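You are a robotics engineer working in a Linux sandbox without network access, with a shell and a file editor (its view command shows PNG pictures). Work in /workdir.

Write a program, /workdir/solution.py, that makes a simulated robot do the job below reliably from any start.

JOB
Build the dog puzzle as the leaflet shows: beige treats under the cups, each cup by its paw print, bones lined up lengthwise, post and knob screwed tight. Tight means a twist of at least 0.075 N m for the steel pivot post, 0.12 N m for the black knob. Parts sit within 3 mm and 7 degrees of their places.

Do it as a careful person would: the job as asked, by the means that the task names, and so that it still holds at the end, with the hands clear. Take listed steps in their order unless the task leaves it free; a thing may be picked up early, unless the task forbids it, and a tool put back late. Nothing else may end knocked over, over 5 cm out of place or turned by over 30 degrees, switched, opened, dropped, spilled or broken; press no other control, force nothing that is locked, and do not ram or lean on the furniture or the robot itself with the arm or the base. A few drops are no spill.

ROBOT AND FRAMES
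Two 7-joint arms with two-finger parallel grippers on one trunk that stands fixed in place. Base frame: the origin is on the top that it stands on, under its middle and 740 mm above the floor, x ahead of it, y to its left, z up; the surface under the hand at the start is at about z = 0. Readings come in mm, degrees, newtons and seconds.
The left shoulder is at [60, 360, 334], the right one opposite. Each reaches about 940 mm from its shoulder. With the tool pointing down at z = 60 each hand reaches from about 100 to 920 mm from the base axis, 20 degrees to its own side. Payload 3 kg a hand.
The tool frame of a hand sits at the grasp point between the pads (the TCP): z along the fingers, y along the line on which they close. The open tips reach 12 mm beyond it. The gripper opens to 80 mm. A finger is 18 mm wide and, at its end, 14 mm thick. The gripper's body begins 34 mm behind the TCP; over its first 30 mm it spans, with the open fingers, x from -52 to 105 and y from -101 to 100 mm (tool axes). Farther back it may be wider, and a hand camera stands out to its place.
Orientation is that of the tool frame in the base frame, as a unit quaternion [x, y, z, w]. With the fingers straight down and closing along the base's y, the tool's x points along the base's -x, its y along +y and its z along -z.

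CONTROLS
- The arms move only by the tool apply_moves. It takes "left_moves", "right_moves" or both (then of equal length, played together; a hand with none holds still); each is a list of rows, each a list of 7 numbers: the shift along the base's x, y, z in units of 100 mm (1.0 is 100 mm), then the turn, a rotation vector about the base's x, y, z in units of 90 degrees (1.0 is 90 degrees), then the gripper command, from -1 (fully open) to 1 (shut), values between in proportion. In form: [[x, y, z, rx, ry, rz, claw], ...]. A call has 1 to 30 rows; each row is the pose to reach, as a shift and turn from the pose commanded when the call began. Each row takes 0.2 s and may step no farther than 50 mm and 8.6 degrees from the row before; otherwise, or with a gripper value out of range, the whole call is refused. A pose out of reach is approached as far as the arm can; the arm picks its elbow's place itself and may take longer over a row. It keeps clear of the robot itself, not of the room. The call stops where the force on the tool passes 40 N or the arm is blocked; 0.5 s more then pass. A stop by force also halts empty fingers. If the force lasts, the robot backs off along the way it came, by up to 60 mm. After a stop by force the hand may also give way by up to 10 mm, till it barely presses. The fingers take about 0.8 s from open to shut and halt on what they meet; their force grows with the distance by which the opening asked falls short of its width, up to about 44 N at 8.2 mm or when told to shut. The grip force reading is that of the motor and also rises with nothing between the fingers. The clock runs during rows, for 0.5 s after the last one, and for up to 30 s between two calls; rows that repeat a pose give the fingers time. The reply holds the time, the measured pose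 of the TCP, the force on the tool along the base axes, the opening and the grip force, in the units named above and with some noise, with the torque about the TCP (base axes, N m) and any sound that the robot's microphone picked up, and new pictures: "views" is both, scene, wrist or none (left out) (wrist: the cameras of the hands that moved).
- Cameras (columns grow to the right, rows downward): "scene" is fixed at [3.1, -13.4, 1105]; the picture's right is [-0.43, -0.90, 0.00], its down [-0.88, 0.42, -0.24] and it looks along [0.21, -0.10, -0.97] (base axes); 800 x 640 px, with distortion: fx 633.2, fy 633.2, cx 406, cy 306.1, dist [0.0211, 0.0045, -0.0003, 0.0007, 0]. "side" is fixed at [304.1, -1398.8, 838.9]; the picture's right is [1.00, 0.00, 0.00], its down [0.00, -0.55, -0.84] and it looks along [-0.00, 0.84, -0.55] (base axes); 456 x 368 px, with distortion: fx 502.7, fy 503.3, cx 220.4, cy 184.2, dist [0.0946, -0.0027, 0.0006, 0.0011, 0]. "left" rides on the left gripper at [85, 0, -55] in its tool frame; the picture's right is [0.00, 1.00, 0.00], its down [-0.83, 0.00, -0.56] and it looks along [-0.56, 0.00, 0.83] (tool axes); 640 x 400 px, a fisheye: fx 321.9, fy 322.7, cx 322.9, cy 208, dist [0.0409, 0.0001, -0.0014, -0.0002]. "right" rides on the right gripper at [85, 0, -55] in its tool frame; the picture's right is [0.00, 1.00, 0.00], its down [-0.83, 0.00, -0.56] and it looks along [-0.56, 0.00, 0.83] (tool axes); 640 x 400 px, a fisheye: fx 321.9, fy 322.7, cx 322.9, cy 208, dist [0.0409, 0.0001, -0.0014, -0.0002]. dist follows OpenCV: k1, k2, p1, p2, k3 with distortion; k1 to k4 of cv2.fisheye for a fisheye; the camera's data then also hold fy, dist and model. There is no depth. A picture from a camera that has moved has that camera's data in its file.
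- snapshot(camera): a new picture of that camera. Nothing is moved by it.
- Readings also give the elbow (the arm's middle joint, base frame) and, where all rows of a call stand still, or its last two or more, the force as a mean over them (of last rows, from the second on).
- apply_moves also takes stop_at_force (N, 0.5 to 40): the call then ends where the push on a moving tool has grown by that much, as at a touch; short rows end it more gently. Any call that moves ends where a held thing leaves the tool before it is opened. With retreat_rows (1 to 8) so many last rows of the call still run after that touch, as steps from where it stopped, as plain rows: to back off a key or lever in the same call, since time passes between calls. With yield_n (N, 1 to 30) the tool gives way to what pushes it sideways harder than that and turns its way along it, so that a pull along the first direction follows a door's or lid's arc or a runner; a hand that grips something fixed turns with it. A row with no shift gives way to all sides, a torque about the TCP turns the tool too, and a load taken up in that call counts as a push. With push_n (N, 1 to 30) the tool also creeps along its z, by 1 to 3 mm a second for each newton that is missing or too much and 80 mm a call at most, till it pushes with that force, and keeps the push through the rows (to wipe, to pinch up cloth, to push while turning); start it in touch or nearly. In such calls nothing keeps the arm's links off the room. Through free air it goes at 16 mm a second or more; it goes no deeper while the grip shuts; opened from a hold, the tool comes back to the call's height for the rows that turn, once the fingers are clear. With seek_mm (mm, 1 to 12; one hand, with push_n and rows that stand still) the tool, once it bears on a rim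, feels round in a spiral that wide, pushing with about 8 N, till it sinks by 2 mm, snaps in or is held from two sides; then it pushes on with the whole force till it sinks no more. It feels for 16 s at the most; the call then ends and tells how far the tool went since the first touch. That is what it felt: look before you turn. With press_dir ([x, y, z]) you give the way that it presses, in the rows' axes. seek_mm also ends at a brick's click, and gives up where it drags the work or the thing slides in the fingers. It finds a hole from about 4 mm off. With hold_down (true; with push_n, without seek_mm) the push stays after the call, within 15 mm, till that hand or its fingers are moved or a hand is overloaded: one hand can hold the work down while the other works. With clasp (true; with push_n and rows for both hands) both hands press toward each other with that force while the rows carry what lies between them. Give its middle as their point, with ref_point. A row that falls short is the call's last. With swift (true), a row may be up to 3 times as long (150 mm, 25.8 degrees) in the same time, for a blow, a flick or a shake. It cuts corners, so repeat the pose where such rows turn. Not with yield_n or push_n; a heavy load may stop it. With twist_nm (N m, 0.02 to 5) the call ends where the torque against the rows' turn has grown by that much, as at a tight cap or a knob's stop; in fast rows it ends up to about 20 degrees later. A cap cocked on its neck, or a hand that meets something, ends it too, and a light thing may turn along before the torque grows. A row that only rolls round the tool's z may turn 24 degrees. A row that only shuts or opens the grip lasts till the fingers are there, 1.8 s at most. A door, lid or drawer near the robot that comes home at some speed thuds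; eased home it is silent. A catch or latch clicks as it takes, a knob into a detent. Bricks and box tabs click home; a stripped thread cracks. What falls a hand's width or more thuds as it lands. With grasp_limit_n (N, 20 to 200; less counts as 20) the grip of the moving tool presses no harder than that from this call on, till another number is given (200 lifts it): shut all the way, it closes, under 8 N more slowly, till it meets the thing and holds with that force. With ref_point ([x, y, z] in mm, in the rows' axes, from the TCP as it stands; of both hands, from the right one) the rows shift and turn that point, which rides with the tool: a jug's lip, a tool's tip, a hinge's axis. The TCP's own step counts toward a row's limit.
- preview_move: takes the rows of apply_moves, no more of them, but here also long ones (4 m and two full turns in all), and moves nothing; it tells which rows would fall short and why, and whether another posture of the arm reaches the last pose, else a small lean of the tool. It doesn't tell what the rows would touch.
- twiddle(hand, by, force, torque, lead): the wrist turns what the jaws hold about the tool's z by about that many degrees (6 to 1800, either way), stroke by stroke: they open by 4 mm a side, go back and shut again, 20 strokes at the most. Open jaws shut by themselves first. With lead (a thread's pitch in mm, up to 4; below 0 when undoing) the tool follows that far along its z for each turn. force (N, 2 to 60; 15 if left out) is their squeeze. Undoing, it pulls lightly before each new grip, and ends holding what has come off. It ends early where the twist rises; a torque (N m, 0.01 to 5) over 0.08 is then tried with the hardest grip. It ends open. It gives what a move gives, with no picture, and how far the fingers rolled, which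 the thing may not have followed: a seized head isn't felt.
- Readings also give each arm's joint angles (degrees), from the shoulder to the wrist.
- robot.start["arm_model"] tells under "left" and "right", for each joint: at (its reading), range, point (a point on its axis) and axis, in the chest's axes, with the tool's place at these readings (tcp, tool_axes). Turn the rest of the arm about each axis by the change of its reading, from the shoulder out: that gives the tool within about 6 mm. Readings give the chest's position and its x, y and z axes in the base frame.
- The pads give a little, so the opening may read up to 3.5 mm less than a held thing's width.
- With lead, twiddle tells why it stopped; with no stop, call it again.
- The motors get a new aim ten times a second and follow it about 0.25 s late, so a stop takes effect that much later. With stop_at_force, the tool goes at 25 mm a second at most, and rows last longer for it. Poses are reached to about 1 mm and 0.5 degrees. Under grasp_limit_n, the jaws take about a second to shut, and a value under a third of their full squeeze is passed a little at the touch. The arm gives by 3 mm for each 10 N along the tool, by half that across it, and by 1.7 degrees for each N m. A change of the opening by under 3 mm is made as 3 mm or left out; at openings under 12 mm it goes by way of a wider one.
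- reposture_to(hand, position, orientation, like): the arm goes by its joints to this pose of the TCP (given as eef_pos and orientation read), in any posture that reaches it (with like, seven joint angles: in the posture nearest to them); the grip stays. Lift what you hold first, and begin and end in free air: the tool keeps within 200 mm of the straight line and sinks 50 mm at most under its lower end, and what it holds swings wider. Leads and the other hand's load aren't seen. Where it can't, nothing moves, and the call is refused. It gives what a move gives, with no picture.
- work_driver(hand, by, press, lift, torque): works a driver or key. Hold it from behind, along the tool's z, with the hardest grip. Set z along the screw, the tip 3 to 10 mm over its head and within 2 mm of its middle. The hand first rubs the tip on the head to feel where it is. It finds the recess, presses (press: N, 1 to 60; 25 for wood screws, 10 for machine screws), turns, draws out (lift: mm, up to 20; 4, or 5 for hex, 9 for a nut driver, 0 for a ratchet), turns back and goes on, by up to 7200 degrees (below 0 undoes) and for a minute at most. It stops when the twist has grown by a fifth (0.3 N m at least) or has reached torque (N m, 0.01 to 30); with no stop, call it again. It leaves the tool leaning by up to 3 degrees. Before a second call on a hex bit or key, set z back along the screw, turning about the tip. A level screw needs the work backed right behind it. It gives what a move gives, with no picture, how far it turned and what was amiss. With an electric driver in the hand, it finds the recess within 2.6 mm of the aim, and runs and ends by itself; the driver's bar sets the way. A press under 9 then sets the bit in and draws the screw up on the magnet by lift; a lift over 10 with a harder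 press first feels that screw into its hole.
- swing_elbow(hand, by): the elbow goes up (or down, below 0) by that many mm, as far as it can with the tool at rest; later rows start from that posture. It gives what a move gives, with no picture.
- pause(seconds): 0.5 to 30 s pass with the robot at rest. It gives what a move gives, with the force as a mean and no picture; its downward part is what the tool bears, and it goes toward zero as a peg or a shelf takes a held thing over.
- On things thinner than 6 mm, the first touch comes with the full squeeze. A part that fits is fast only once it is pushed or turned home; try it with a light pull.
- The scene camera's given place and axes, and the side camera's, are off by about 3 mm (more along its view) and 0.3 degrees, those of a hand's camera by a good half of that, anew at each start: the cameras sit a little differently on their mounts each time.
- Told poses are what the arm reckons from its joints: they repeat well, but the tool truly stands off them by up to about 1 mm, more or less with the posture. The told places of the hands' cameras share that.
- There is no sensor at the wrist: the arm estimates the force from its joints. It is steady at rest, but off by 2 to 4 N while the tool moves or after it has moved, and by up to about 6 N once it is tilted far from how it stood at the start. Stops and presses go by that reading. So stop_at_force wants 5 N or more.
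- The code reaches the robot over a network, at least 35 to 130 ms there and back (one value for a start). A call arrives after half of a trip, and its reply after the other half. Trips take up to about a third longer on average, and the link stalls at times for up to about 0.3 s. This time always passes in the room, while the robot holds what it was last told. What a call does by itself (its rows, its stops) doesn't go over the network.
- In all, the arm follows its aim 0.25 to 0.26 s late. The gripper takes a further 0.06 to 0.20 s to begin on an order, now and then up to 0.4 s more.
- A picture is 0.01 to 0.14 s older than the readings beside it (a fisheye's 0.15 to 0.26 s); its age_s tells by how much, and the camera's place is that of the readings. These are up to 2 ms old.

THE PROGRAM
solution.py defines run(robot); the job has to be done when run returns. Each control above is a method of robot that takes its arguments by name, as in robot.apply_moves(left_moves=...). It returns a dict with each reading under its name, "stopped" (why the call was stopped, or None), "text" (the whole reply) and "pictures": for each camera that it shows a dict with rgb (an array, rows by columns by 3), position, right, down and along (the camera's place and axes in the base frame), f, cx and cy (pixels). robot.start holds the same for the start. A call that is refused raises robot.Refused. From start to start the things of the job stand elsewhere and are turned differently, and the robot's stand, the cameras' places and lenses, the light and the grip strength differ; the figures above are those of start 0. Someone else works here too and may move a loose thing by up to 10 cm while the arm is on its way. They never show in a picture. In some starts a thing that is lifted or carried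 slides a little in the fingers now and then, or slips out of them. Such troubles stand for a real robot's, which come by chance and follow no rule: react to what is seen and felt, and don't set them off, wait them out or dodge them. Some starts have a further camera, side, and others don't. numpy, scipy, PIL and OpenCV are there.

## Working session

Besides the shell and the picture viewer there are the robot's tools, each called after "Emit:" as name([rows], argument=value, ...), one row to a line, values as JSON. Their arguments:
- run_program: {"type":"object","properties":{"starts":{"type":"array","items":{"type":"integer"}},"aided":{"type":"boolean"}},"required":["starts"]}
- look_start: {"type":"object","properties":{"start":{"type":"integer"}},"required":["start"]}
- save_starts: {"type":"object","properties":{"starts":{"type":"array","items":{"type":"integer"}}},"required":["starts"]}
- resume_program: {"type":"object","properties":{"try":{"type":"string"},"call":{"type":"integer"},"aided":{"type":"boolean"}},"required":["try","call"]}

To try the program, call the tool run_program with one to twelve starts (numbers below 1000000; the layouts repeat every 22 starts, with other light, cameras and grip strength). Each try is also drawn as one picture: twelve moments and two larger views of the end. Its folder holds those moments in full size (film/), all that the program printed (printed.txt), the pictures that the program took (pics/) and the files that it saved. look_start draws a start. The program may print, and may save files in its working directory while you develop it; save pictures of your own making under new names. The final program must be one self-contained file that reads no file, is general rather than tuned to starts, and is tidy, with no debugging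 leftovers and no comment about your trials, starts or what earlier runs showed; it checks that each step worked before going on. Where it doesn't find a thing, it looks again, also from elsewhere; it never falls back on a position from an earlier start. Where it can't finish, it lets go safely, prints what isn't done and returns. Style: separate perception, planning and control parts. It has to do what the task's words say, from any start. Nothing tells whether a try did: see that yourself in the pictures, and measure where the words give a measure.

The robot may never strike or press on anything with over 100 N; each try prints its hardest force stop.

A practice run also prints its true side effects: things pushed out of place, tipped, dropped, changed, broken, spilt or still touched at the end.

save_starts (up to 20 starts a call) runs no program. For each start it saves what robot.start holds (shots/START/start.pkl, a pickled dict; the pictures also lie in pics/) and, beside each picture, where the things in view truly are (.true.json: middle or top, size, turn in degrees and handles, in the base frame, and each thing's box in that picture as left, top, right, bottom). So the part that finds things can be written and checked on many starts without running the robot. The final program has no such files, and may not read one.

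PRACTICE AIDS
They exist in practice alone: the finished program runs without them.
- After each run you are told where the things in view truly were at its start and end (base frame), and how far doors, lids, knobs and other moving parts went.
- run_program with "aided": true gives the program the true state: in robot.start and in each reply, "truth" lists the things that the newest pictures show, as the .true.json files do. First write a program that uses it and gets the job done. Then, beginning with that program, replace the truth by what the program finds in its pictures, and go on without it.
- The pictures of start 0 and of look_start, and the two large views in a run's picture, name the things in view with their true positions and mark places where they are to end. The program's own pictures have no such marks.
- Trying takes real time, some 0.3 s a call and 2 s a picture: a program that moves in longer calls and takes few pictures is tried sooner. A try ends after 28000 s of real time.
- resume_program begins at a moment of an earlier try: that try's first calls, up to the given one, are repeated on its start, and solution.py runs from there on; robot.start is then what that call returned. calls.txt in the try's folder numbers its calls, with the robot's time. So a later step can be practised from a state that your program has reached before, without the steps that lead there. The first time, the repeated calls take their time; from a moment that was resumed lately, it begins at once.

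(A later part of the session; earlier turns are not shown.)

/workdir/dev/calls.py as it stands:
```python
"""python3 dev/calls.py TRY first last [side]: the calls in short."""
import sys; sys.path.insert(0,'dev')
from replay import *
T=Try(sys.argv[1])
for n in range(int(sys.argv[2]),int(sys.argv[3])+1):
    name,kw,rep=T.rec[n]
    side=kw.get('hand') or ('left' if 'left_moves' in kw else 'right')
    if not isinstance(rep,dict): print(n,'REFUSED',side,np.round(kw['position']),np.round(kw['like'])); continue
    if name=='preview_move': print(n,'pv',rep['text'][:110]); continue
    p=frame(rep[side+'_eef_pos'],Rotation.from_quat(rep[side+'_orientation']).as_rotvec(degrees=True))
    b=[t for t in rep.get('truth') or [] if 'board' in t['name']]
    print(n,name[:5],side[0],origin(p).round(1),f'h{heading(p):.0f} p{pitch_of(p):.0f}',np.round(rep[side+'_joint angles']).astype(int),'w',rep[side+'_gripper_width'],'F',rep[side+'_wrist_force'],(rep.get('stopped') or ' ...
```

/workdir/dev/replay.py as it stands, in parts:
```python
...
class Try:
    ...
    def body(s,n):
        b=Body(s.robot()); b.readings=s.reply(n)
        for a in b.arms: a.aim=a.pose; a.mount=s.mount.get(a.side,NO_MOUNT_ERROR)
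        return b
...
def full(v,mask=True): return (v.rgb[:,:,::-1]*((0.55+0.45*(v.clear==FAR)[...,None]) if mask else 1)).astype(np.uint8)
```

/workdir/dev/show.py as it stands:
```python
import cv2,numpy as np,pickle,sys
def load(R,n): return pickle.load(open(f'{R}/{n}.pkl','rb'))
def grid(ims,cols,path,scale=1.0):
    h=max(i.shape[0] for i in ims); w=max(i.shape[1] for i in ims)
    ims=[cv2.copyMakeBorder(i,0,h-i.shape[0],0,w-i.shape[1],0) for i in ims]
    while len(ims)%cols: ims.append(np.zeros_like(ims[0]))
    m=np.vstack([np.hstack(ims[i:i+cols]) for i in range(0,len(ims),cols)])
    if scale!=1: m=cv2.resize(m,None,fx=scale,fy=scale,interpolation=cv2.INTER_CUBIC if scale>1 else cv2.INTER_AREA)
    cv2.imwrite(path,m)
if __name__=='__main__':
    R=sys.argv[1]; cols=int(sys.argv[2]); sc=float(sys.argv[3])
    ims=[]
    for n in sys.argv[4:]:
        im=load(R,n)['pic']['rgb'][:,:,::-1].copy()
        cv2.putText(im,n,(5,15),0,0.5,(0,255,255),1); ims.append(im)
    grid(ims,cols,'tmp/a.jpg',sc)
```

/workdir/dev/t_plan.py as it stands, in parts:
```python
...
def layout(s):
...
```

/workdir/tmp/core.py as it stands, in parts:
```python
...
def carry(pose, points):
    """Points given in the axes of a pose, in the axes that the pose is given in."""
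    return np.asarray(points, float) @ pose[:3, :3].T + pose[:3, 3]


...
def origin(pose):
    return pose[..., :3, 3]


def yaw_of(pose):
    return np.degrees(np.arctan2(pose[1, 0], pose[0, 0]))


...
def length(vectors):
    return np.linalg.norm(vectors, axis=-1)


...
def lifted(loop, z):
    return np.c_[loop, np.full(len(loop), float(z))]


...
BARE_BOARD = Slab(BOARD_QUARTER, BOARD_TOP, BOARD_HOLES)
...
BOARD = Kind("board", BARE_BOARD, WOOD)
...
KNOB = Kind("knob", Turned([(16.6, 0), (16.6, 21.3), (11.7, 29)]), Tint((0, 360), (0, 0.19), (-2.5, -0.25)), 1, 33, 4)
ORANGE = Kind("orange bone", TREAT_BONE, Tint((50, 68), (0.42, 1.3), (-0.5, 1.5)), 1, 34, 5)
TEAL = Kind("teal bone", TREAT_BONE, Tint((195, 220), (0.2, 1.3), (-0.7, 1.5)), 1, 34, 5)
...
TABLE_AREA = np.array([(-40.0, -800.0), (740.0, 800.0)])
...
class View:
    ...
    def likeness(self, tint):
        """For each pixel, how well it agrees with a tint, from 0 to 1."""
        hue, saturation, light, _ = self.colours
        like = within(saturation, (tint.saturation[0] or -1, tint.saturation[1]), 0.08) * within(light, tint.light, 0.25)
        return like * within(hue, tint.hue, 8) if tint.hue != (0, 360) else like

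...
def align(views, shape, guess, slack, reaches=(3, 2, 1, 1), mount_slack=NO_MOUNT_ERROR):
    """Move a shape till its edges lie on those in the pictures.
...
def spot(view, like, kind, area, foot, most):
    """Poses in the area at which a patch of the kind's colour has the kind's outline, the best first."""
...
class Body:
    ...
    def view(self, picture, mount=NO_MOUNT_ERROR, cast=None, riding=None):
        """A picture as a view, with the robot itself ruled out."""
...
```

```bash
cd /workdir && for t in 117 116; do grep -A26 "STEP 18" runs/030_start$t/log.txt | grep -vE "stopped|PRINT|base" | cut -c1-230 | head -17; echo; done; for t in 111 125 128; do grep -A22 "STEP 8 " runs/030_start$t/log.txt | grep -E "plan post|held|lower|twiddle|seek|rest" | cut -c1-200; echo; done
```

```text
#342 t743 STEP 18 knob
#342 t743 plan knob [437.7 -315.8 0.0] left 1.72 -75.00 Grip(width=33, pitch=0, offset=0.0, side=0.0, skew=0.0) [60.8 59.5 -0.0 61.3 0.0 59.2 -14.2] -143.32 direct
#344 t748 seen [438.9 -314.6 0.0] 0.62 1.61 False
#346 t753 bottom [439.1 -314.3 0.4] 0.86 1.00 [0.5 0.9 15.8]
#347 t754 grip 33.50 45.20
#348 t756 SLIP apply_moves left [438.5 -314.6 45.8] from [438.5 -315.1 16.2] w 0.00
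#351 t760 plan knob [437.4 -315.0 0.0] left 0.93 -75.00 Grip(width=33, pitch=0, offset=0.0, side=0.0, skew=0.0) [60.8 59.2 -0.0 61.8 0.0 59.0 -14.2] -143.32 direct
#353 t764 seen [437.8 -314.9 0.0] 0.68 0.41 False
#355 t768 bottom [437.9 -314.6 0.4] 0.83 1.00 [0.3 0.1 15.8]
#356 t770 grip 33.30 44.60
#357 t771 SLIP apply_moves left [437.9 -314.6 46.5] from [437.8 -315.0 16.2] w 0.00
#360 t775 plan knob [438.7 -316.3 0.0] left 0.95 -75.00 Grip(width=33, pitch=0, offset=0.0, side=0.0, skew=0.0) [60.8 59.7 -0.0 60.8 0.0 59.4 -14.3] -143.32 direct
#362 t779 seen [439.0 -316.3 0.0] 0.68 0.32 False
#364 t784 bottom [439.2 -316.0 0.3] 0.79 1.00 [0.5 -0.0 15.5]
#365 t785 grip 33.50 44.90
#369 t792 held [0.7 0.4 0.3] [-0.1 -0.5 0.0] 0.88 0.75 33.50
#372 t797 lower True 1.27 [0.2 -0.4 1.3] [-0.5 1.2 2.0]

#342 t752 STEP 18 knob
#342 t752 plan knob [518.0 -262.5 0.0] left 1.14 -165.00 Grip(width=33, pitch=0, offset=0.0, side=0.0, skew=0.0) [53.6 59.0 0.0 62.1 -0.0 58.9 -111.4] 144.89 direct
#344 t756 seen [518.8 -262.6 0.0] 0.43 0.77 False
#346 t762 bottom [519.1 -262.4 0.5] 0.81 0.89 [0.1 0.1 15.5]
#347 t763 grip 33.80 34.90
#349 t766 SLIP apply_moves left [518.8 -262.6 91.6] from [519.0 -262.3 45.8] w 0.00
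#352 t770 plan knob [518.8 -268.7 0.0] left 0.73 -165.00 Grip(width=33, pitch=0, offset=0.0, side=0.0, skew=0.0) [53.9 60.7 0.0 59.1 -0.0 60.2 -111.2] 144.89 direct
#354 t774 seen [519.2 -268.6 0.0] 0.48 0.44 False
#356 t779 bottom [519.5 -268.5 0.2] 0.84 0.91 [0.2 -0.2 15.8]
#357 t781 grip 33.80 34.60
#361 t787 held [0.4 0.5 0.8] [-0.1 -0.9 -0.0] 0.92 0.65 33.80
#364 t793 lower True 1.17 [0.2 0.3 1.2] [-1.4 -0.4 -0.1]
#367 t848 twiddle False 720.00 None [285.3 -228.4 139.7] 144.72 [34.5 34.5 37.4 108.4 -28.6 46.4 -128.1]
#368 t902 twiddle False 720.00 None [284.8 -228.0 136.4] 144.72 [28.4 37.7 44.2 108.5 -34.8 47.1 -124.4]
#369 t964 twiddle True 673.00 the twist at the wrist rose to the torque asked for [285.1 -228.2 134.3] -158.21 [35.1 34.4 36.2 109.1 -27.4 44.4 -71.9]
#370 t977 twiddle True 2.00 the twist at the wrist rose to the torque asked for [285.6 -228.1 134.2] -166.22 [34.2 35.3 37.5 108.2 -28.6 46.1 -79.2]
#373 t981 rest knob [1.2 0.2 1.0] 0.00 0.88 1.00

#153 t307 plan post [449.4 -324.9 6.2] left 1.01 -149.18 Grip(width=12, pitch=0, offset=0.0, side=0.0, skew=0.0) [60.4 58.2 0.0 52.5 -0.0 69.4 -88.8] -140.32 direct
#162 t323 held [0.3 0.0 -0.8] [-0.0 0.3 -0.0] 0.87 0.62 11.90
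#165 t328 lower True 0.68 [-0.1 0.3 0.7] [3.3 -1.8 0.1]
#168 t379 twiddle False 720.00 None [278.0 -219.5 102.9] -141.32 [45.3 33.5 24.8 111.3 -20.5 39.4 -58.9]
#169 t414 twiddle True 335.00 the twist at the wrist rose to the torque asked for [277.8 -219.9 101.3] -139.87 [41.6 34.7 28.7 111.3 -23.7 39.4 -55.5]
#170 t440 twiddle True 155.00 the twist at the wrist rose to the torque asked for [273.5 -219.8 101.9] -137.55 [41.2 34.7 29.4 111.6 -24.5 39.6 -52.1]
#173 t444 rest post [-1.1 -0.9 -1.5] 0.00 0.78 1.00
#184 t461 held [0.5 0.6 -0.9] [-0.1 -0.8 0.0] 0.85 0.75 30.80
#187 t468 lower False 0.20 [-0.2 -0.6 0.2] [1.0 -0.3 -1.4]
#190 t471 rest spacer [0.4 -0.3 -1.3] 0.00 0.58 1.00

#154 t313 plan post [449.0 -227.1 6.2] left 0.57 -118.68 Grip(width=12, pitch=0, offset=0.0, side=0.0, skew=0.0) [56.5 37.6 -0.0 88.8 0.0 53.6 -62.2] -148.43 direct
#163 t328 held [0.4 0.3 -0.4] [0.1 0.1 0.0] 0.78 0.63 11.80
#166 t334 lower True 0.50 [0.2 0.3 0.5] [0.9 -0.2 1.7]
#169 t384 twiddle False 720.00 None [323.4 -132.2 103.8] -149.40 [33.7 25.5 27.1 125.2 -19.5 33.0 -74.4]
#170 t428 twiddle True 349.00 the twist at the wrist rose to the torque asked for [323.1 -132.0 102.5] -93.73 [38.6 24.6 22.3 125.5 -16.1 32.0 -21.0]
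#171 t458 twiddle True 157.00 the twist at the wrist rose to the torque asked for [325.4 -132.7 103.6] 111.92 [7.1 38.4 54.0 122.9 -48.0 41.8 -154.8]

#157 t335 plan post [449.2 -25.2 6.2] left 2.68 -59.50 Grip(width=12, pitch=0, offset=0.0, side=0.0, skew=0.0) [44.7 13.9 -0.0 127.6 0.0 38.6 -14.8] -93.37 direct
#166 t350 held [0.6 -0.2 -0.6] [0.0 -0.1 -0.0] 0.85 0.61 11.70
#169 t356 lower True -0.04 [-0.1 0.1 -0.0] [0.1 1.6 2.0]
#178 t422 twiddle False 720.00 None [277.1 81.0 103.3] 101.12 [60.6 14.7 3.0 139.4 -1.4 25.4 -36.4]
#179 t457 twiddle True 354.00 the twist at the wrist rose to the torque asked for [277.3 81.4 101.4] 106.58 [56.2 15.1 7.0 139.4 -3.6 25.1 -40.4]
#180 t470 twiddle True 18.00 the twist at the wrist rose to the torque asked for [277.5 81.6 101.3] 85.79 [59.2 15.0 4.3 139.4 -2.0 25.0 -20.7]
#183 t474 rest post [-0.0 0.6 -1.0] 0.00 0.70 1.00
#194 t491 held [0.1 0.3 0.1] [-0.0 -1.0 -0.0] 0.90 0.77 30.70
#197 t497 lower False 0.16 [-0.3 0.4 0.2] [-0.1 2.8 -0.2]
```

```bash
cd /workdir && for t in 029_start19 030_start{111,116,117,121,124,126,130}; do echo $t; sed -n '/STEP 10 /,/STEP 11 /p' runs/$t/log.txt | grep -E " plan | grip | held|PRINT" | sed 's/Grip(width=[^,]*, /(/; s/, side=0.0//; s/orange bone//' | cut -c1-190; done
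```

```text
029_start19
#190 t473 plan  [202.7 -478.9 0.0] left 33.87 51.38 (pitch=-38, offset=57.0, skew=0.0) [74.7 58.9 -1.6 68.4 52.3 41.2 88.3] -45.00 [495.0 135.2 0.0]
#192 t482 plan  [200.2 -478.7 0.0] right 36.06 -128.97 (pitch=-45, offset=57.0, skew=0.0) [21.3 59.9 -86.8 166.9 75.1 103.9 -13.0] -45.00 [495.0 135.2 0.0]
#200 t504 grip 52.10 37.00
#207 t520 held [1.0 -0.7 -0.6] [0.2 -0.0 0.8] 0.81 0.84 52.10
#212 t530 plan  [495.6 136.0 0.0] left 3.48 -44.01 (pitch=0, offset=0.0, skew=0.0) [27.2 16.3 0.0 139.3 -0.0 24.5 -16.8] -94.54 direct
#218 t544 grip 33.80 37.00
#223 t551 held [0.1 0.1 0.8] [-0.1 -0.4 -0.5] 0.90 0.54 33.80
030_start111
#190 t471 plan  [150.7 -521.0 0.0] right 36.23 -147.93 (pitch=-45, offset=57.0, skew=0.0) [1.0 59.8 -86.4 166.1 74.6 103.8 -13.4] -0.00 [495.0 -117.3 0.0]
#198 t493 grip 52.10 41.60
#205 t508 held [0.5 1.3 -0.1] [-0.3 -0.1 0.1] 0.85 0.85 52.10
#210 t516 plan  [496.1 -116.9 0.0] left 3.78 0.10 (pitch=0, offset=0.0, skew=0.0) [47.6 35.5 -0.0 105.0 0.1 39.5 47.6] -95.69 direct
#217 t533 grip 33.90 40.70
#222 t540 held [-0.2 0.2 0.3] [-0.2 -0.7 -0.1] 0.97 0.54 33.90
030_start116
#185 t457 plan  [109.7 -510.4 0.0] right 25.89 -125.72 (pitch=-45, offset=57.0, skew=0.0) [-96.5 -0.6 -3.0 165.1 21.4 59.2 7.9] 180.00 [495.0 121.6 0.0]
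#193 t477 grip 52.00 35.00
#201 t493 held [-0.5 1.0 -0.1] [-0.3 -0.1 -0.1] 0.79 0.80 52.00
#206 t503 plan  [494.8 120.9 0.0] left 3.47 -0.00 (pitch=0, offset=0.0, skew=0.0) [28.8 17.0 0.0 138.0 -0.0 25.0 28.8] -80.20 direct
#213 t519 grip 33.80 35.50
#218 t526 held [0.2 0.2 0.7] [-0.0 -0.8 -0.2] 0.87 0.53 33.80
030_start117
#183 t449 plan  [179.1 -475.7 0.0] right 37.43 -18.62 (pitch=-38, offset=0.0, skew=0.0) [-143.8 62.3 86.5 166.8 -63.2 93.0 34.6] 96.68 direct
#195 t472 PRINT the right arm has no clear way
#198 t476 plan  [179.1 -475.7 0.0] right 41.74 161.38 (pitch=16, offset=0.0, skew=0.0) [-70.6 13.9 40.6 158.4 155.0 -29.3 12.9] 96.68 direct
#206 t494 grip 33.70 44.60
#214 t507 held [-4.5 0.2 0.3] [-0.3 13.9 -0.6] 0.78 0.74 33.70
030_start121
#196 t470 plan  [191.0 -471.4 0.0] right 39.07 32.84 (pitch=0, offset=57.0, skew=0.0) [78.0 -15.7 -85.8 167.7 129.7 -20.6 -172.0] 180.00 [495.0 117.5 0.0]
#202 t485 plan  [188.9 -471.0 0.0] left 33.12 32.91 (pitch=-31, offset=57.0, skew=0.0) [55.0 73.3 36.1 49.9 -4.5 55.5 100.6] -0.00 [495.0 117.5 0.0]
#210 t508 grip 51.50 40.10
#216 t516 held [0.4 -0.1 0.0] [0.1 0.2 0.1] 0.89 0.71 51.50
#221 t526 plan  [494.2 117.1 0.0] left 1.24 -0.01 (pitch=0, offset=0.0, skew=0.0) [29.2 17.2 0.0 137.7 -0.0 25.2 29.3] -90.73 direct
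#226 t536 grip 33.80 40.30
#231 t543 held [0.4 0.0 0.3] [-0.0 -0.9 0.1] 0.85 0.57 33.80
030_start124
#186 t444 plan  [152.2 -486.6 0.0] right 20.78 -49.99 (pitch=-38, offset=57.0, skew=0.0) [-52.4 -1.4 0.3 163.5 -1.5 56.0 -0.8] -45.00 [445.0 77.0 0.0]
#194 t463 grip 51.50 33.30
#200 t474 held [7.4 0.4 -18.2] [-0.1 -16.6 -0.1] 0.60 0.92 51.90
#205 t483 plan  [440.5 82.4 0.0] left 3.45 -44.95 (pitch=0, offset=0.0, skew=0.0) [36.1 14.1 -0.0 142.9 0.0 22.9 -8.9] -87.04 direct
#208 t491 plan  [426.9 133.3 0.0] left 0.64 -45.60 (pitch=0, offset=0.0, skew=0.0) [31.7 9.7 -0.0 150.4 0.0 19.9 -13.9] -87.04 direct
#213 t500 grip 33.90 32.90
#218 t507 held [0.3 0.6 0.3] [-0.1 -0.6 -0.4] 0.93 0.54 33.90
030_start126
#195 t484 plan  [122.8 -501.5 0.0] right 24.59 -117.92 (pitch=-45, offset=57.0, skew=0.0) [-90.1 -0.7 -2.9 165.1 20.2 59.3 7.6] 45.00 [495.0 -85.6 0.0]
#203 t505 grip 51.90 35.10
#210 t516 held [-1.4 -0.2 -0.2] [0.1 -0.1 0.1] 0.86 0.83 51.90
#215 t525 plan  [495.3 -85.9 0.0] left 3.84 -134.98 (pitch=0, offset=0.0, skew=0.0) [45.7 32.3 -0.0 110.8 0.1 36.9 -89.4] -107.01 direct
#222 t542 grip 33.90 34.50
#227 t549 held [0.3 0.2 0.1] [-0.0 -0.8 -0.0] 0.92 0.54 33.90
030_start130
#190 t443 plan  [177.6 -257.3 0.0] left 9.78 164.81 (pitch=0, offset=-57.0, skew=0.0) [39.2 46.0 40.1 100.6 -38.6 48.1 -97.5] -90.00 [495.0 103.5 0.0]
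#196 t459 grip 51.70 32.20
#203 t468 held [-0.1 -0.2 -0.3] [0.0 -0.0 0.4] 0.95 0.28 51.70
#208 t477 plan  [494.6 103.5 0.0] left 8.22 -89.76 (pitch=0, offset=0.0, skew=0.0) [30.6 17.9 0.0 136.3 -0.0 25.8 -59.1] -92.50 direct
#213 t487 grip 33.80 32.10
#218 t493 held [-0.1 -0.3 0.2] [0.2 -0.2 -0.3] 0.96 0.54 33.80
```

```bash
cd /workdir && python3 dev/calls.py 030_start117 190 214 | cut -c1-150; cat dev/t_plan.py
```

```text
190 repos r [ 327.3 -570.   272.8] h-8 p-66 [-67  13  45 124 -26 114  10] w 31.8 F [0.8, -7.6, 2.1]   ([286.0, -120.0], -83.0)
191 repos r [ 229.6 -524.9  135. ] h-19 p-38 [-137   60   92  156  -54   96   30] w 31.8 F [0.1, -5.1, 1.6]   ([286.0, -120.0], -83.0)
192 REFUSED right [ 179. -476.   95.] [-144.   62.   87.  167.  -63.   93.   35.]
193 repos r [ 323.2 -616.2  235.7] h-18 p-38 [-123   58   96  129  -46  110   23] w 31.8 F [0.3, -4.6, 1.0]   ([286.0, -120.0], -83.0)
194 repos r [ 138.1 -646.   132.7] h-29 p-43 [-144   34   86  152  -62   91   33] w 31.8 F [1.4, -7.4, 1.6]   ([286.0, -120.0], -83.0)
195 REFUSED right [ 179. -476.   95.] [-144.   62.   87.  167.  -63.   93.   35.]
196 apply r [ 138.4 -646.2  132.7] h-29 p-43 [-144   34   86  152  -62   91   34] w 41.9 F [1.2, -7.3, 2.5]   ([286.0, -120.0], -83.0)
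197 apply r [ 138.9 -645.9  200.5] h-29 p-42 [-158   37  106  152  -56   99   28] w 41.9 F [0.8, -6.6, 0.3]   ([286.0, -120.0], -83.0)
198 apply r [ 138.8 -645.9  200.2] h-29 p-43 [-158   37  106  152  -56   99   28] w 41.9 F [0.8, -6.6, 0.3]   ([286.0, -120.0], -83.0)
199 repos r [ 442.7 -553.9  136.1] h-114 p-44 [-113   21   72  149   51   36   20] w 41.9 F [-2.7, -1.3, 3.0]   ([286.0, -120.0], -83.0)
200 repos r [ 388.5 -634.8  102.7] h-161 p-26 [-89  14  53 148 102   5  17] w 41.9 F [-0.2, 0.5, 0.2]   ([286.0, -120.0], -83.0)
201 repos r [ 277.8 -551.1  131.5] h159 p1 [-72   9  42 146 155 -29  13] w 41.9 F [1.3, -2.8, 0.0]   ([286.0, -120.0], -83.0)
202 repos r [ 178.8 -475.5   93.9] h161 p16 [-70  14  40 158 155 -29  13] w 41.9 F [0.8, -2.6, 1.4]   ([286.0, -120.0], -83.0)
203 apply r [ 179.  -475.7   94. ] h161 p16 [-70  14  40 158 155 -30  13] w 47.7 F [0.6, -2.6, 1.5]   ([286.0, -120.0], -83.0)
204 pv every row is in reach
205 apply r [ 180.2 -476.1   18.9] h161 p16 [-48  28  23 157 136 -19  36] w 47.7 F [0.6, -3.7, 2.8]   ([286.0, -120.0], -83.0)
206 apply r [ 180.2 -476.    18.9] h161 p16 [-48  28  23 157 136 -19  36] w 33.7 F [0.5, -2.5, 6.6]   ([286.0, -120.0], -83.0)
207 apply r [ 180.  -476.4   48.4] h162 p16 [-57  22  31 158 142 -22  29] w 33.9 F [0.2, -5.4, -5.4]   ([286.0, -120.0], -83.0)
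208 apply r [ 180.8 -475.6   94. ] h162 p16 [-70  14  41 158 155 -30  14] w 33.9 F [1.0, -4.1, -0.4]   ([286.0, -120.0], -83.0)
209 REFUSED right [ 413. -375.  147.] [-37. -12.  49. 163. 112.   8. -45.]
210 repos r [ 280.  -551.1  131.6] h159 p1 [-71   9  41 146 155 -30  13] w 33.7 F [1.3, -1.9, 0.4]   ([286.0, -120.0], -83.0)
211 repos r [ 490.3 -363.8  232.2] h-42 p23 [-36 -20  46 157 109  14 -42] w 33.7 F [-1.6, 0.4, 0.5]   ([286.0, -120.0], -83.0)
212 repos r [ 284.5 -120.4  224.6] h97 p16 [  0 -47  48 168  61  56 -97] w 33.7 F [-0.4, -2.9, 1.1]   ([286.0, -120.0], -83.0)
213 repos r [ 284.6 -120.   174.2] h97 p16 [  -5  -39   59  168   70   47 -103] w 33.7 F [-0.9, -2.5, 0.5]   ([286.0, -120.0], -83.0)
214 apply r [ 284.7 -119.9  174.5] h97 p16 [  -5  -39   59  168   70   47 -103] w 33.7 F [-0.9, -2.5, 0.4]   ([286.0, -120.0], -83.0)
"""Offline planning over the 22 layouts, from the true places (the untold parts are found in the scene picture or guessed)."""
import sys; sys.path.insert(0,'dev')
from replay import *
import json,time
KN={k.name.split()[0]:k for k in (BEIGE,BROWN,*CUPS,ORANGE,TEAL,WHITE)}
def layout(s):
    T={}
    for f in glob.glob(f'shots/{s}/pics/*.true.json'):
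        for t in json.load(open(f))['things']: T[(t['name'],tuple(t['centre']))]=t
    parts=[]
    for (n,c),t in T.items():
        if 'board' in n: b=upright((c[0],c[1],0),t['yaw'])
        else: parts.append(Part(KN[n.split()[0]],upright((c[0],c[1],0),t['yaw'])))
    return b,parts
def make(s):
    st=pickle.load(open(f'shots/{s}/start.pkl','rb'))
    class Rb: start=st; Refused=KeyError
    B=Builder(Rb); b,parts=layout(s); by=b[1,3]
    foot=np.array([(533,y) for y in np.arange(by-535,by-95,10)]); leaf=np.vstack([lifted(foot+(z*.53,0),z) for z in np.arange(0,275,15)])
    B.world=W=World(b,max(448,by+660),leaf)
    v=B.body.view(st['pictures']['scene']); W.observe(v)
    extra=[p for k in (BLOCK,SPACER,COLLAR,KNOB) for p in W.best(k) if not any(overlap(p,q) for q in parts)]
    W.loose=parts+extra
    r=dict(st)
    for a in B.arms:
        a.aim=PARKED[a.side]; r[a.side+'_joint angles']=a.parked_posture
    B.body.readings=r; B.planner=Planner(W,B.arms)
    return B
if __name__=='__main__':
  for s in map(int,sys.argv[1:]):
    B=make(s); W=B.world; b=W.board; out=[]; t0=time.time()
    seats=leaflet_steps((CUPS[0],CUPS[3],CUPS[1],CUPS[2]))
    for seat in seats:
        k=seat.kind; nm=k.name[:3]
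        if not W.best(k): out.append(nm+':unseen')
        for it in range(3):
            if not W.best(k): break
            tg=Station(k,seat.pose(seat.release,W.built(seat.base).pose),4.0)
            try: e=B.planner.errand(W.best(k),tg)
            except Setback as e: out.append(f'{nm}:FAIL{origin(W.best(k)[0].pose)[:2].round()}'); break
            staged=e.station is not tg; tr=e.transfer
            fl=lambda st:('F' if abs(st.posture[4])>110 else '')+('s' if abs(st.posture[2])>25 else '')
            if tr.cost>20 or staged: out.append(f"{nm}:{tr.arm.side[0]}{tr.grip.pitch}{'o%d'%tr.grip.offset if tr.grip.offset else ''}{'W' if tr.grip.side else ''}{'K' if tr.grip.skew else ''}{fl(tr.pick)}/{fl(tr.place)}c{tr.cost:.0f}"+(f'->{origin(e.station.pose)[:2].round()}' if staged else '')+(f'RAKE {e.part.kind.name} h{heading(tr.place.tool):.0f} t{tilt_of(e.path[0]):.0f} {origin(e.path[-1])[:2].round()}' if e.quarry else ''))
            if e.quarry: e.quarry.pose=upright((origin(e.path[-1])-8*unit(origin(e.path[-1])-origin(e.path[-2])))*(1,1,0)); continue
            W.forget(e.part); W.post_in_block&=k is not POST
            if not staged: break
            W.loose.append(Part(k,e.station.pose))
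        W.fitted.append(Part(k,seat.pose(seat.rest,W.built(seat.base).pose)))
    print(s,origin(b.pose)[:2],f'{time.time()-t0:.0f}s',*out,flush=True)
```

```bash
cd /workdir && cat > tmp/q.py <<'E'
import sys; sys.path.insert(0,'dev')
from t_plan import *
for s in range(22):
    b,parts=layout(s); out=[]
    for p in parts:
        pts=carry(p.pose,lifted(p.kind.shape.outline,0))[:,:2]
        r=min(length(pts-(60,y)).min() for y in(360,-360))
        if r<112: k=min([(length(q-(60,y)),np.degrees(np.arctan2(q[1]-y,q[0]-60))) for q in pts for y in(360,-360)]); out.append(f'{p.kind.name} r{r:.0f} at {k[1]:.0f}')
    pts=carry(b,lifted(BARE_BOARD.outline,0))[:,:2]; print(s,'board',round(min(length(pts-(60,y)).min() for y in(360,-360))),out)
T=Try('030_start124'); print(T.body(0).arms[1].kinematics.shoulder)
ims=[full(T.view(n),False) for n in range(186,201) if (n,'right') in T.files]
grid(ims,3,'tmp/a.jpg')
E
python3 tmp/q.py; python3 dev/calls.py 030_start124 192 199 | cut -c1-150
```

```text
0 board 178 ['orange bone r101 at -64']
1 board 124 []
2 board 139 []
3 board 170 []
4 board 121 []
5 board 135 ['orange bone r100 at -40']
6 board 163 ['orange bone r104 at -51']
7 board 182 ['orange bone r91 at -51']
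8 board 126 []
9 board 131 ['beige treat r96 at 14']
10 board 255 []
11 board 154 []
12 board 164 ['beige treat r109 at -15']
13 board 175 []
14 board 186 ['orange bone r81 at -45']
15 board 202 []
16 board 86 ['orange bone r97 at -46']
17 board 137 []
18 board 177 []
19 board 134 []
20 board 258 ['orange bone r107 at 61']
21 board 137 []
[  60.24 -360.08  334.  ]
192 pv every row is in reach
193 apply r [ 188.8 -530.5   20. ] h-50 p-38 [-51  16  -1 161  -2  42  -1] w 69.0 F [0.2, -0.6, 0.2]   ([321.0, -222.0], -87.0)
194 apply r [ 188.8 -530.5   19.9] h-50 p-38 [-51  16  -1 161  -2  42  -1] w 51.5 F [0.7, -1.0, 1.6]   ([321.0, -222.0], -87.0)
195 apply r [ 188.6 -530.4   49.6] h-50 p-38 [-50   9  -2 162  -2  46  -1] w 51.9 F [0.3, -0.8, -3.0]   ([321.0, -222.0], -87.0)
196 apply r [ 188.9 -530.4   95.4] h-50 p-38 [-50  -2  -2 164  -2  56  -1] w 51.9 F [1.6, -1.9, -0.4]   ([321.0, -222.0], -87.0)
197 repos r [ 189.7 -530.4  146. ] h-50 p-38 [-50 -12  -2 163  -2  67  -1] w 51.9 F [0.4, -1.6, -1.1]   ([321.0, -222.0], -87.0)
198 repos r [ 461.4 -368.5  132.9] h-47 p-33 [ -8  10  -1 138  23  61  22] w 51.9 F [-1.0, -1.9, -1.0]   ([321.0, -222.0], -87.0)
199 repos r [485.7  35.3  95.1] h-45 p-38 [ 34  32   0 112  47  56  45] w 51.9 F [-0.8, -1.5, -1.0]   ([321.0, -222.0], -87.0)
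```

View /workdir/tmp/a.jpg

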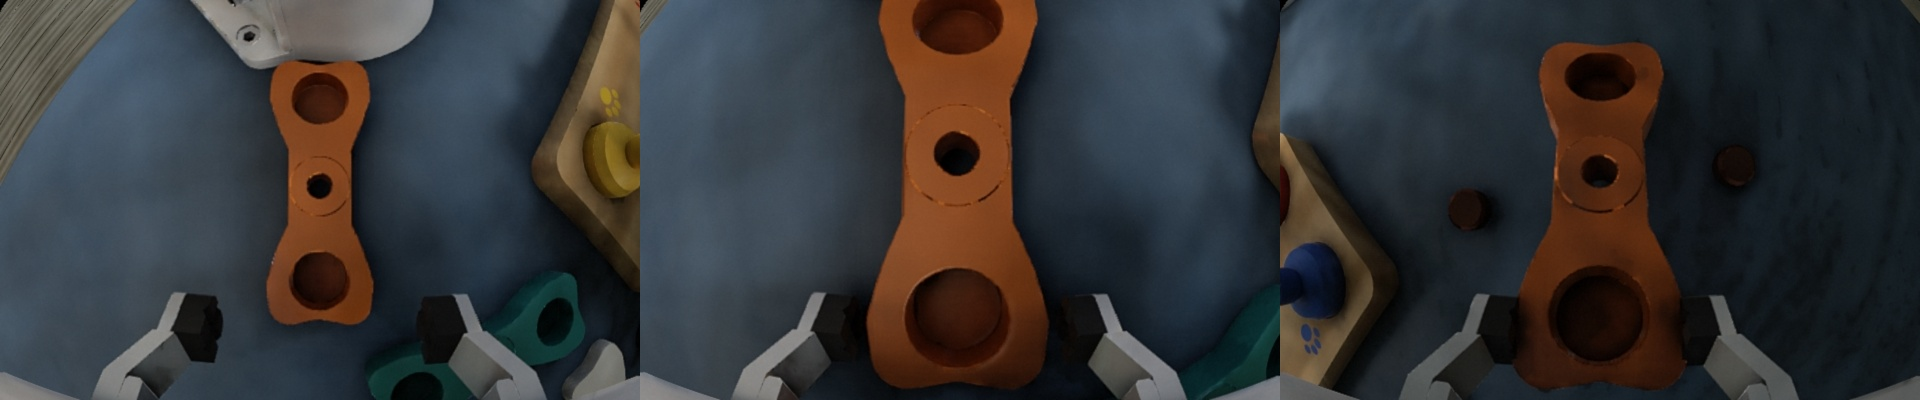

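```bash
cd /workdir && cat > tmp/q.py <<'E'
import sys; sys.path.insert(0,'dev')
from replay import *
T=Try('030_start131'); T.mount={}
ims=[]
for n,side in sorted(k for k in T.files if 0<k[0]<4):
    v=T.view(n,side); like=v.likeness(BOARD.tint).astype(np.float32)
    for part in spot(v,like,BOARD,TABLE_AREA,0,2):
        fit=align([v],BOARD.shape,part.pose,(5,5,2,.3,.3,5),(12,8,5,3,1))
        print(n,side,origin(part.pose),round(yaw_of(part.pose)),round(part.score,2),'->',origin(fit.pose),round(yaw_of(fit.pose),1),round(fit.support,2),round(fit.shown,2))
    im=full(v).copy(); ims+=[im,cv2.cvtColor((like*255).astype(np.uint8),cv2.COLOR_GRAY2BGR)]
grid(ims,4,'tmp/a.jpg')
E
python3 tmp/q.py
```

```text
2 left [ 312.2 -174.8    0. ] 80 0.74 -> [ 309.51 -179.36    3.77] 80.2 0.41 1.0
2 left [462.2 498.2   0. ] 170 0.27 -> [466.12 506.01   0.8 ] 174.7 0.04 0.69
2 right [ 300.2 -227.8    0. ] 80 0.72 -> [ 299.7  -225.36    3.36] 80.2 0.41 1.0
2 right [585.2 438.2   0. ] 0 0.22 -> [589.33 428.67  -0.79] 0.6 0.12 0.69
3 left [ 311.2 -192.8    0. ] 80 0.83 -> [ 310.26 -191.83    5.13] 80.6 0.54 0.97
3 left [539.2 526.2   0. ] 0 0.4 -> [539.94 522.72   0.12] 0.1 0.22 0.79
3 right [ 299.2 -251.8    0. ] 80 0.65 -> [ 294.52 -259.53    2.37] 80.2 0.36 1.0
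```

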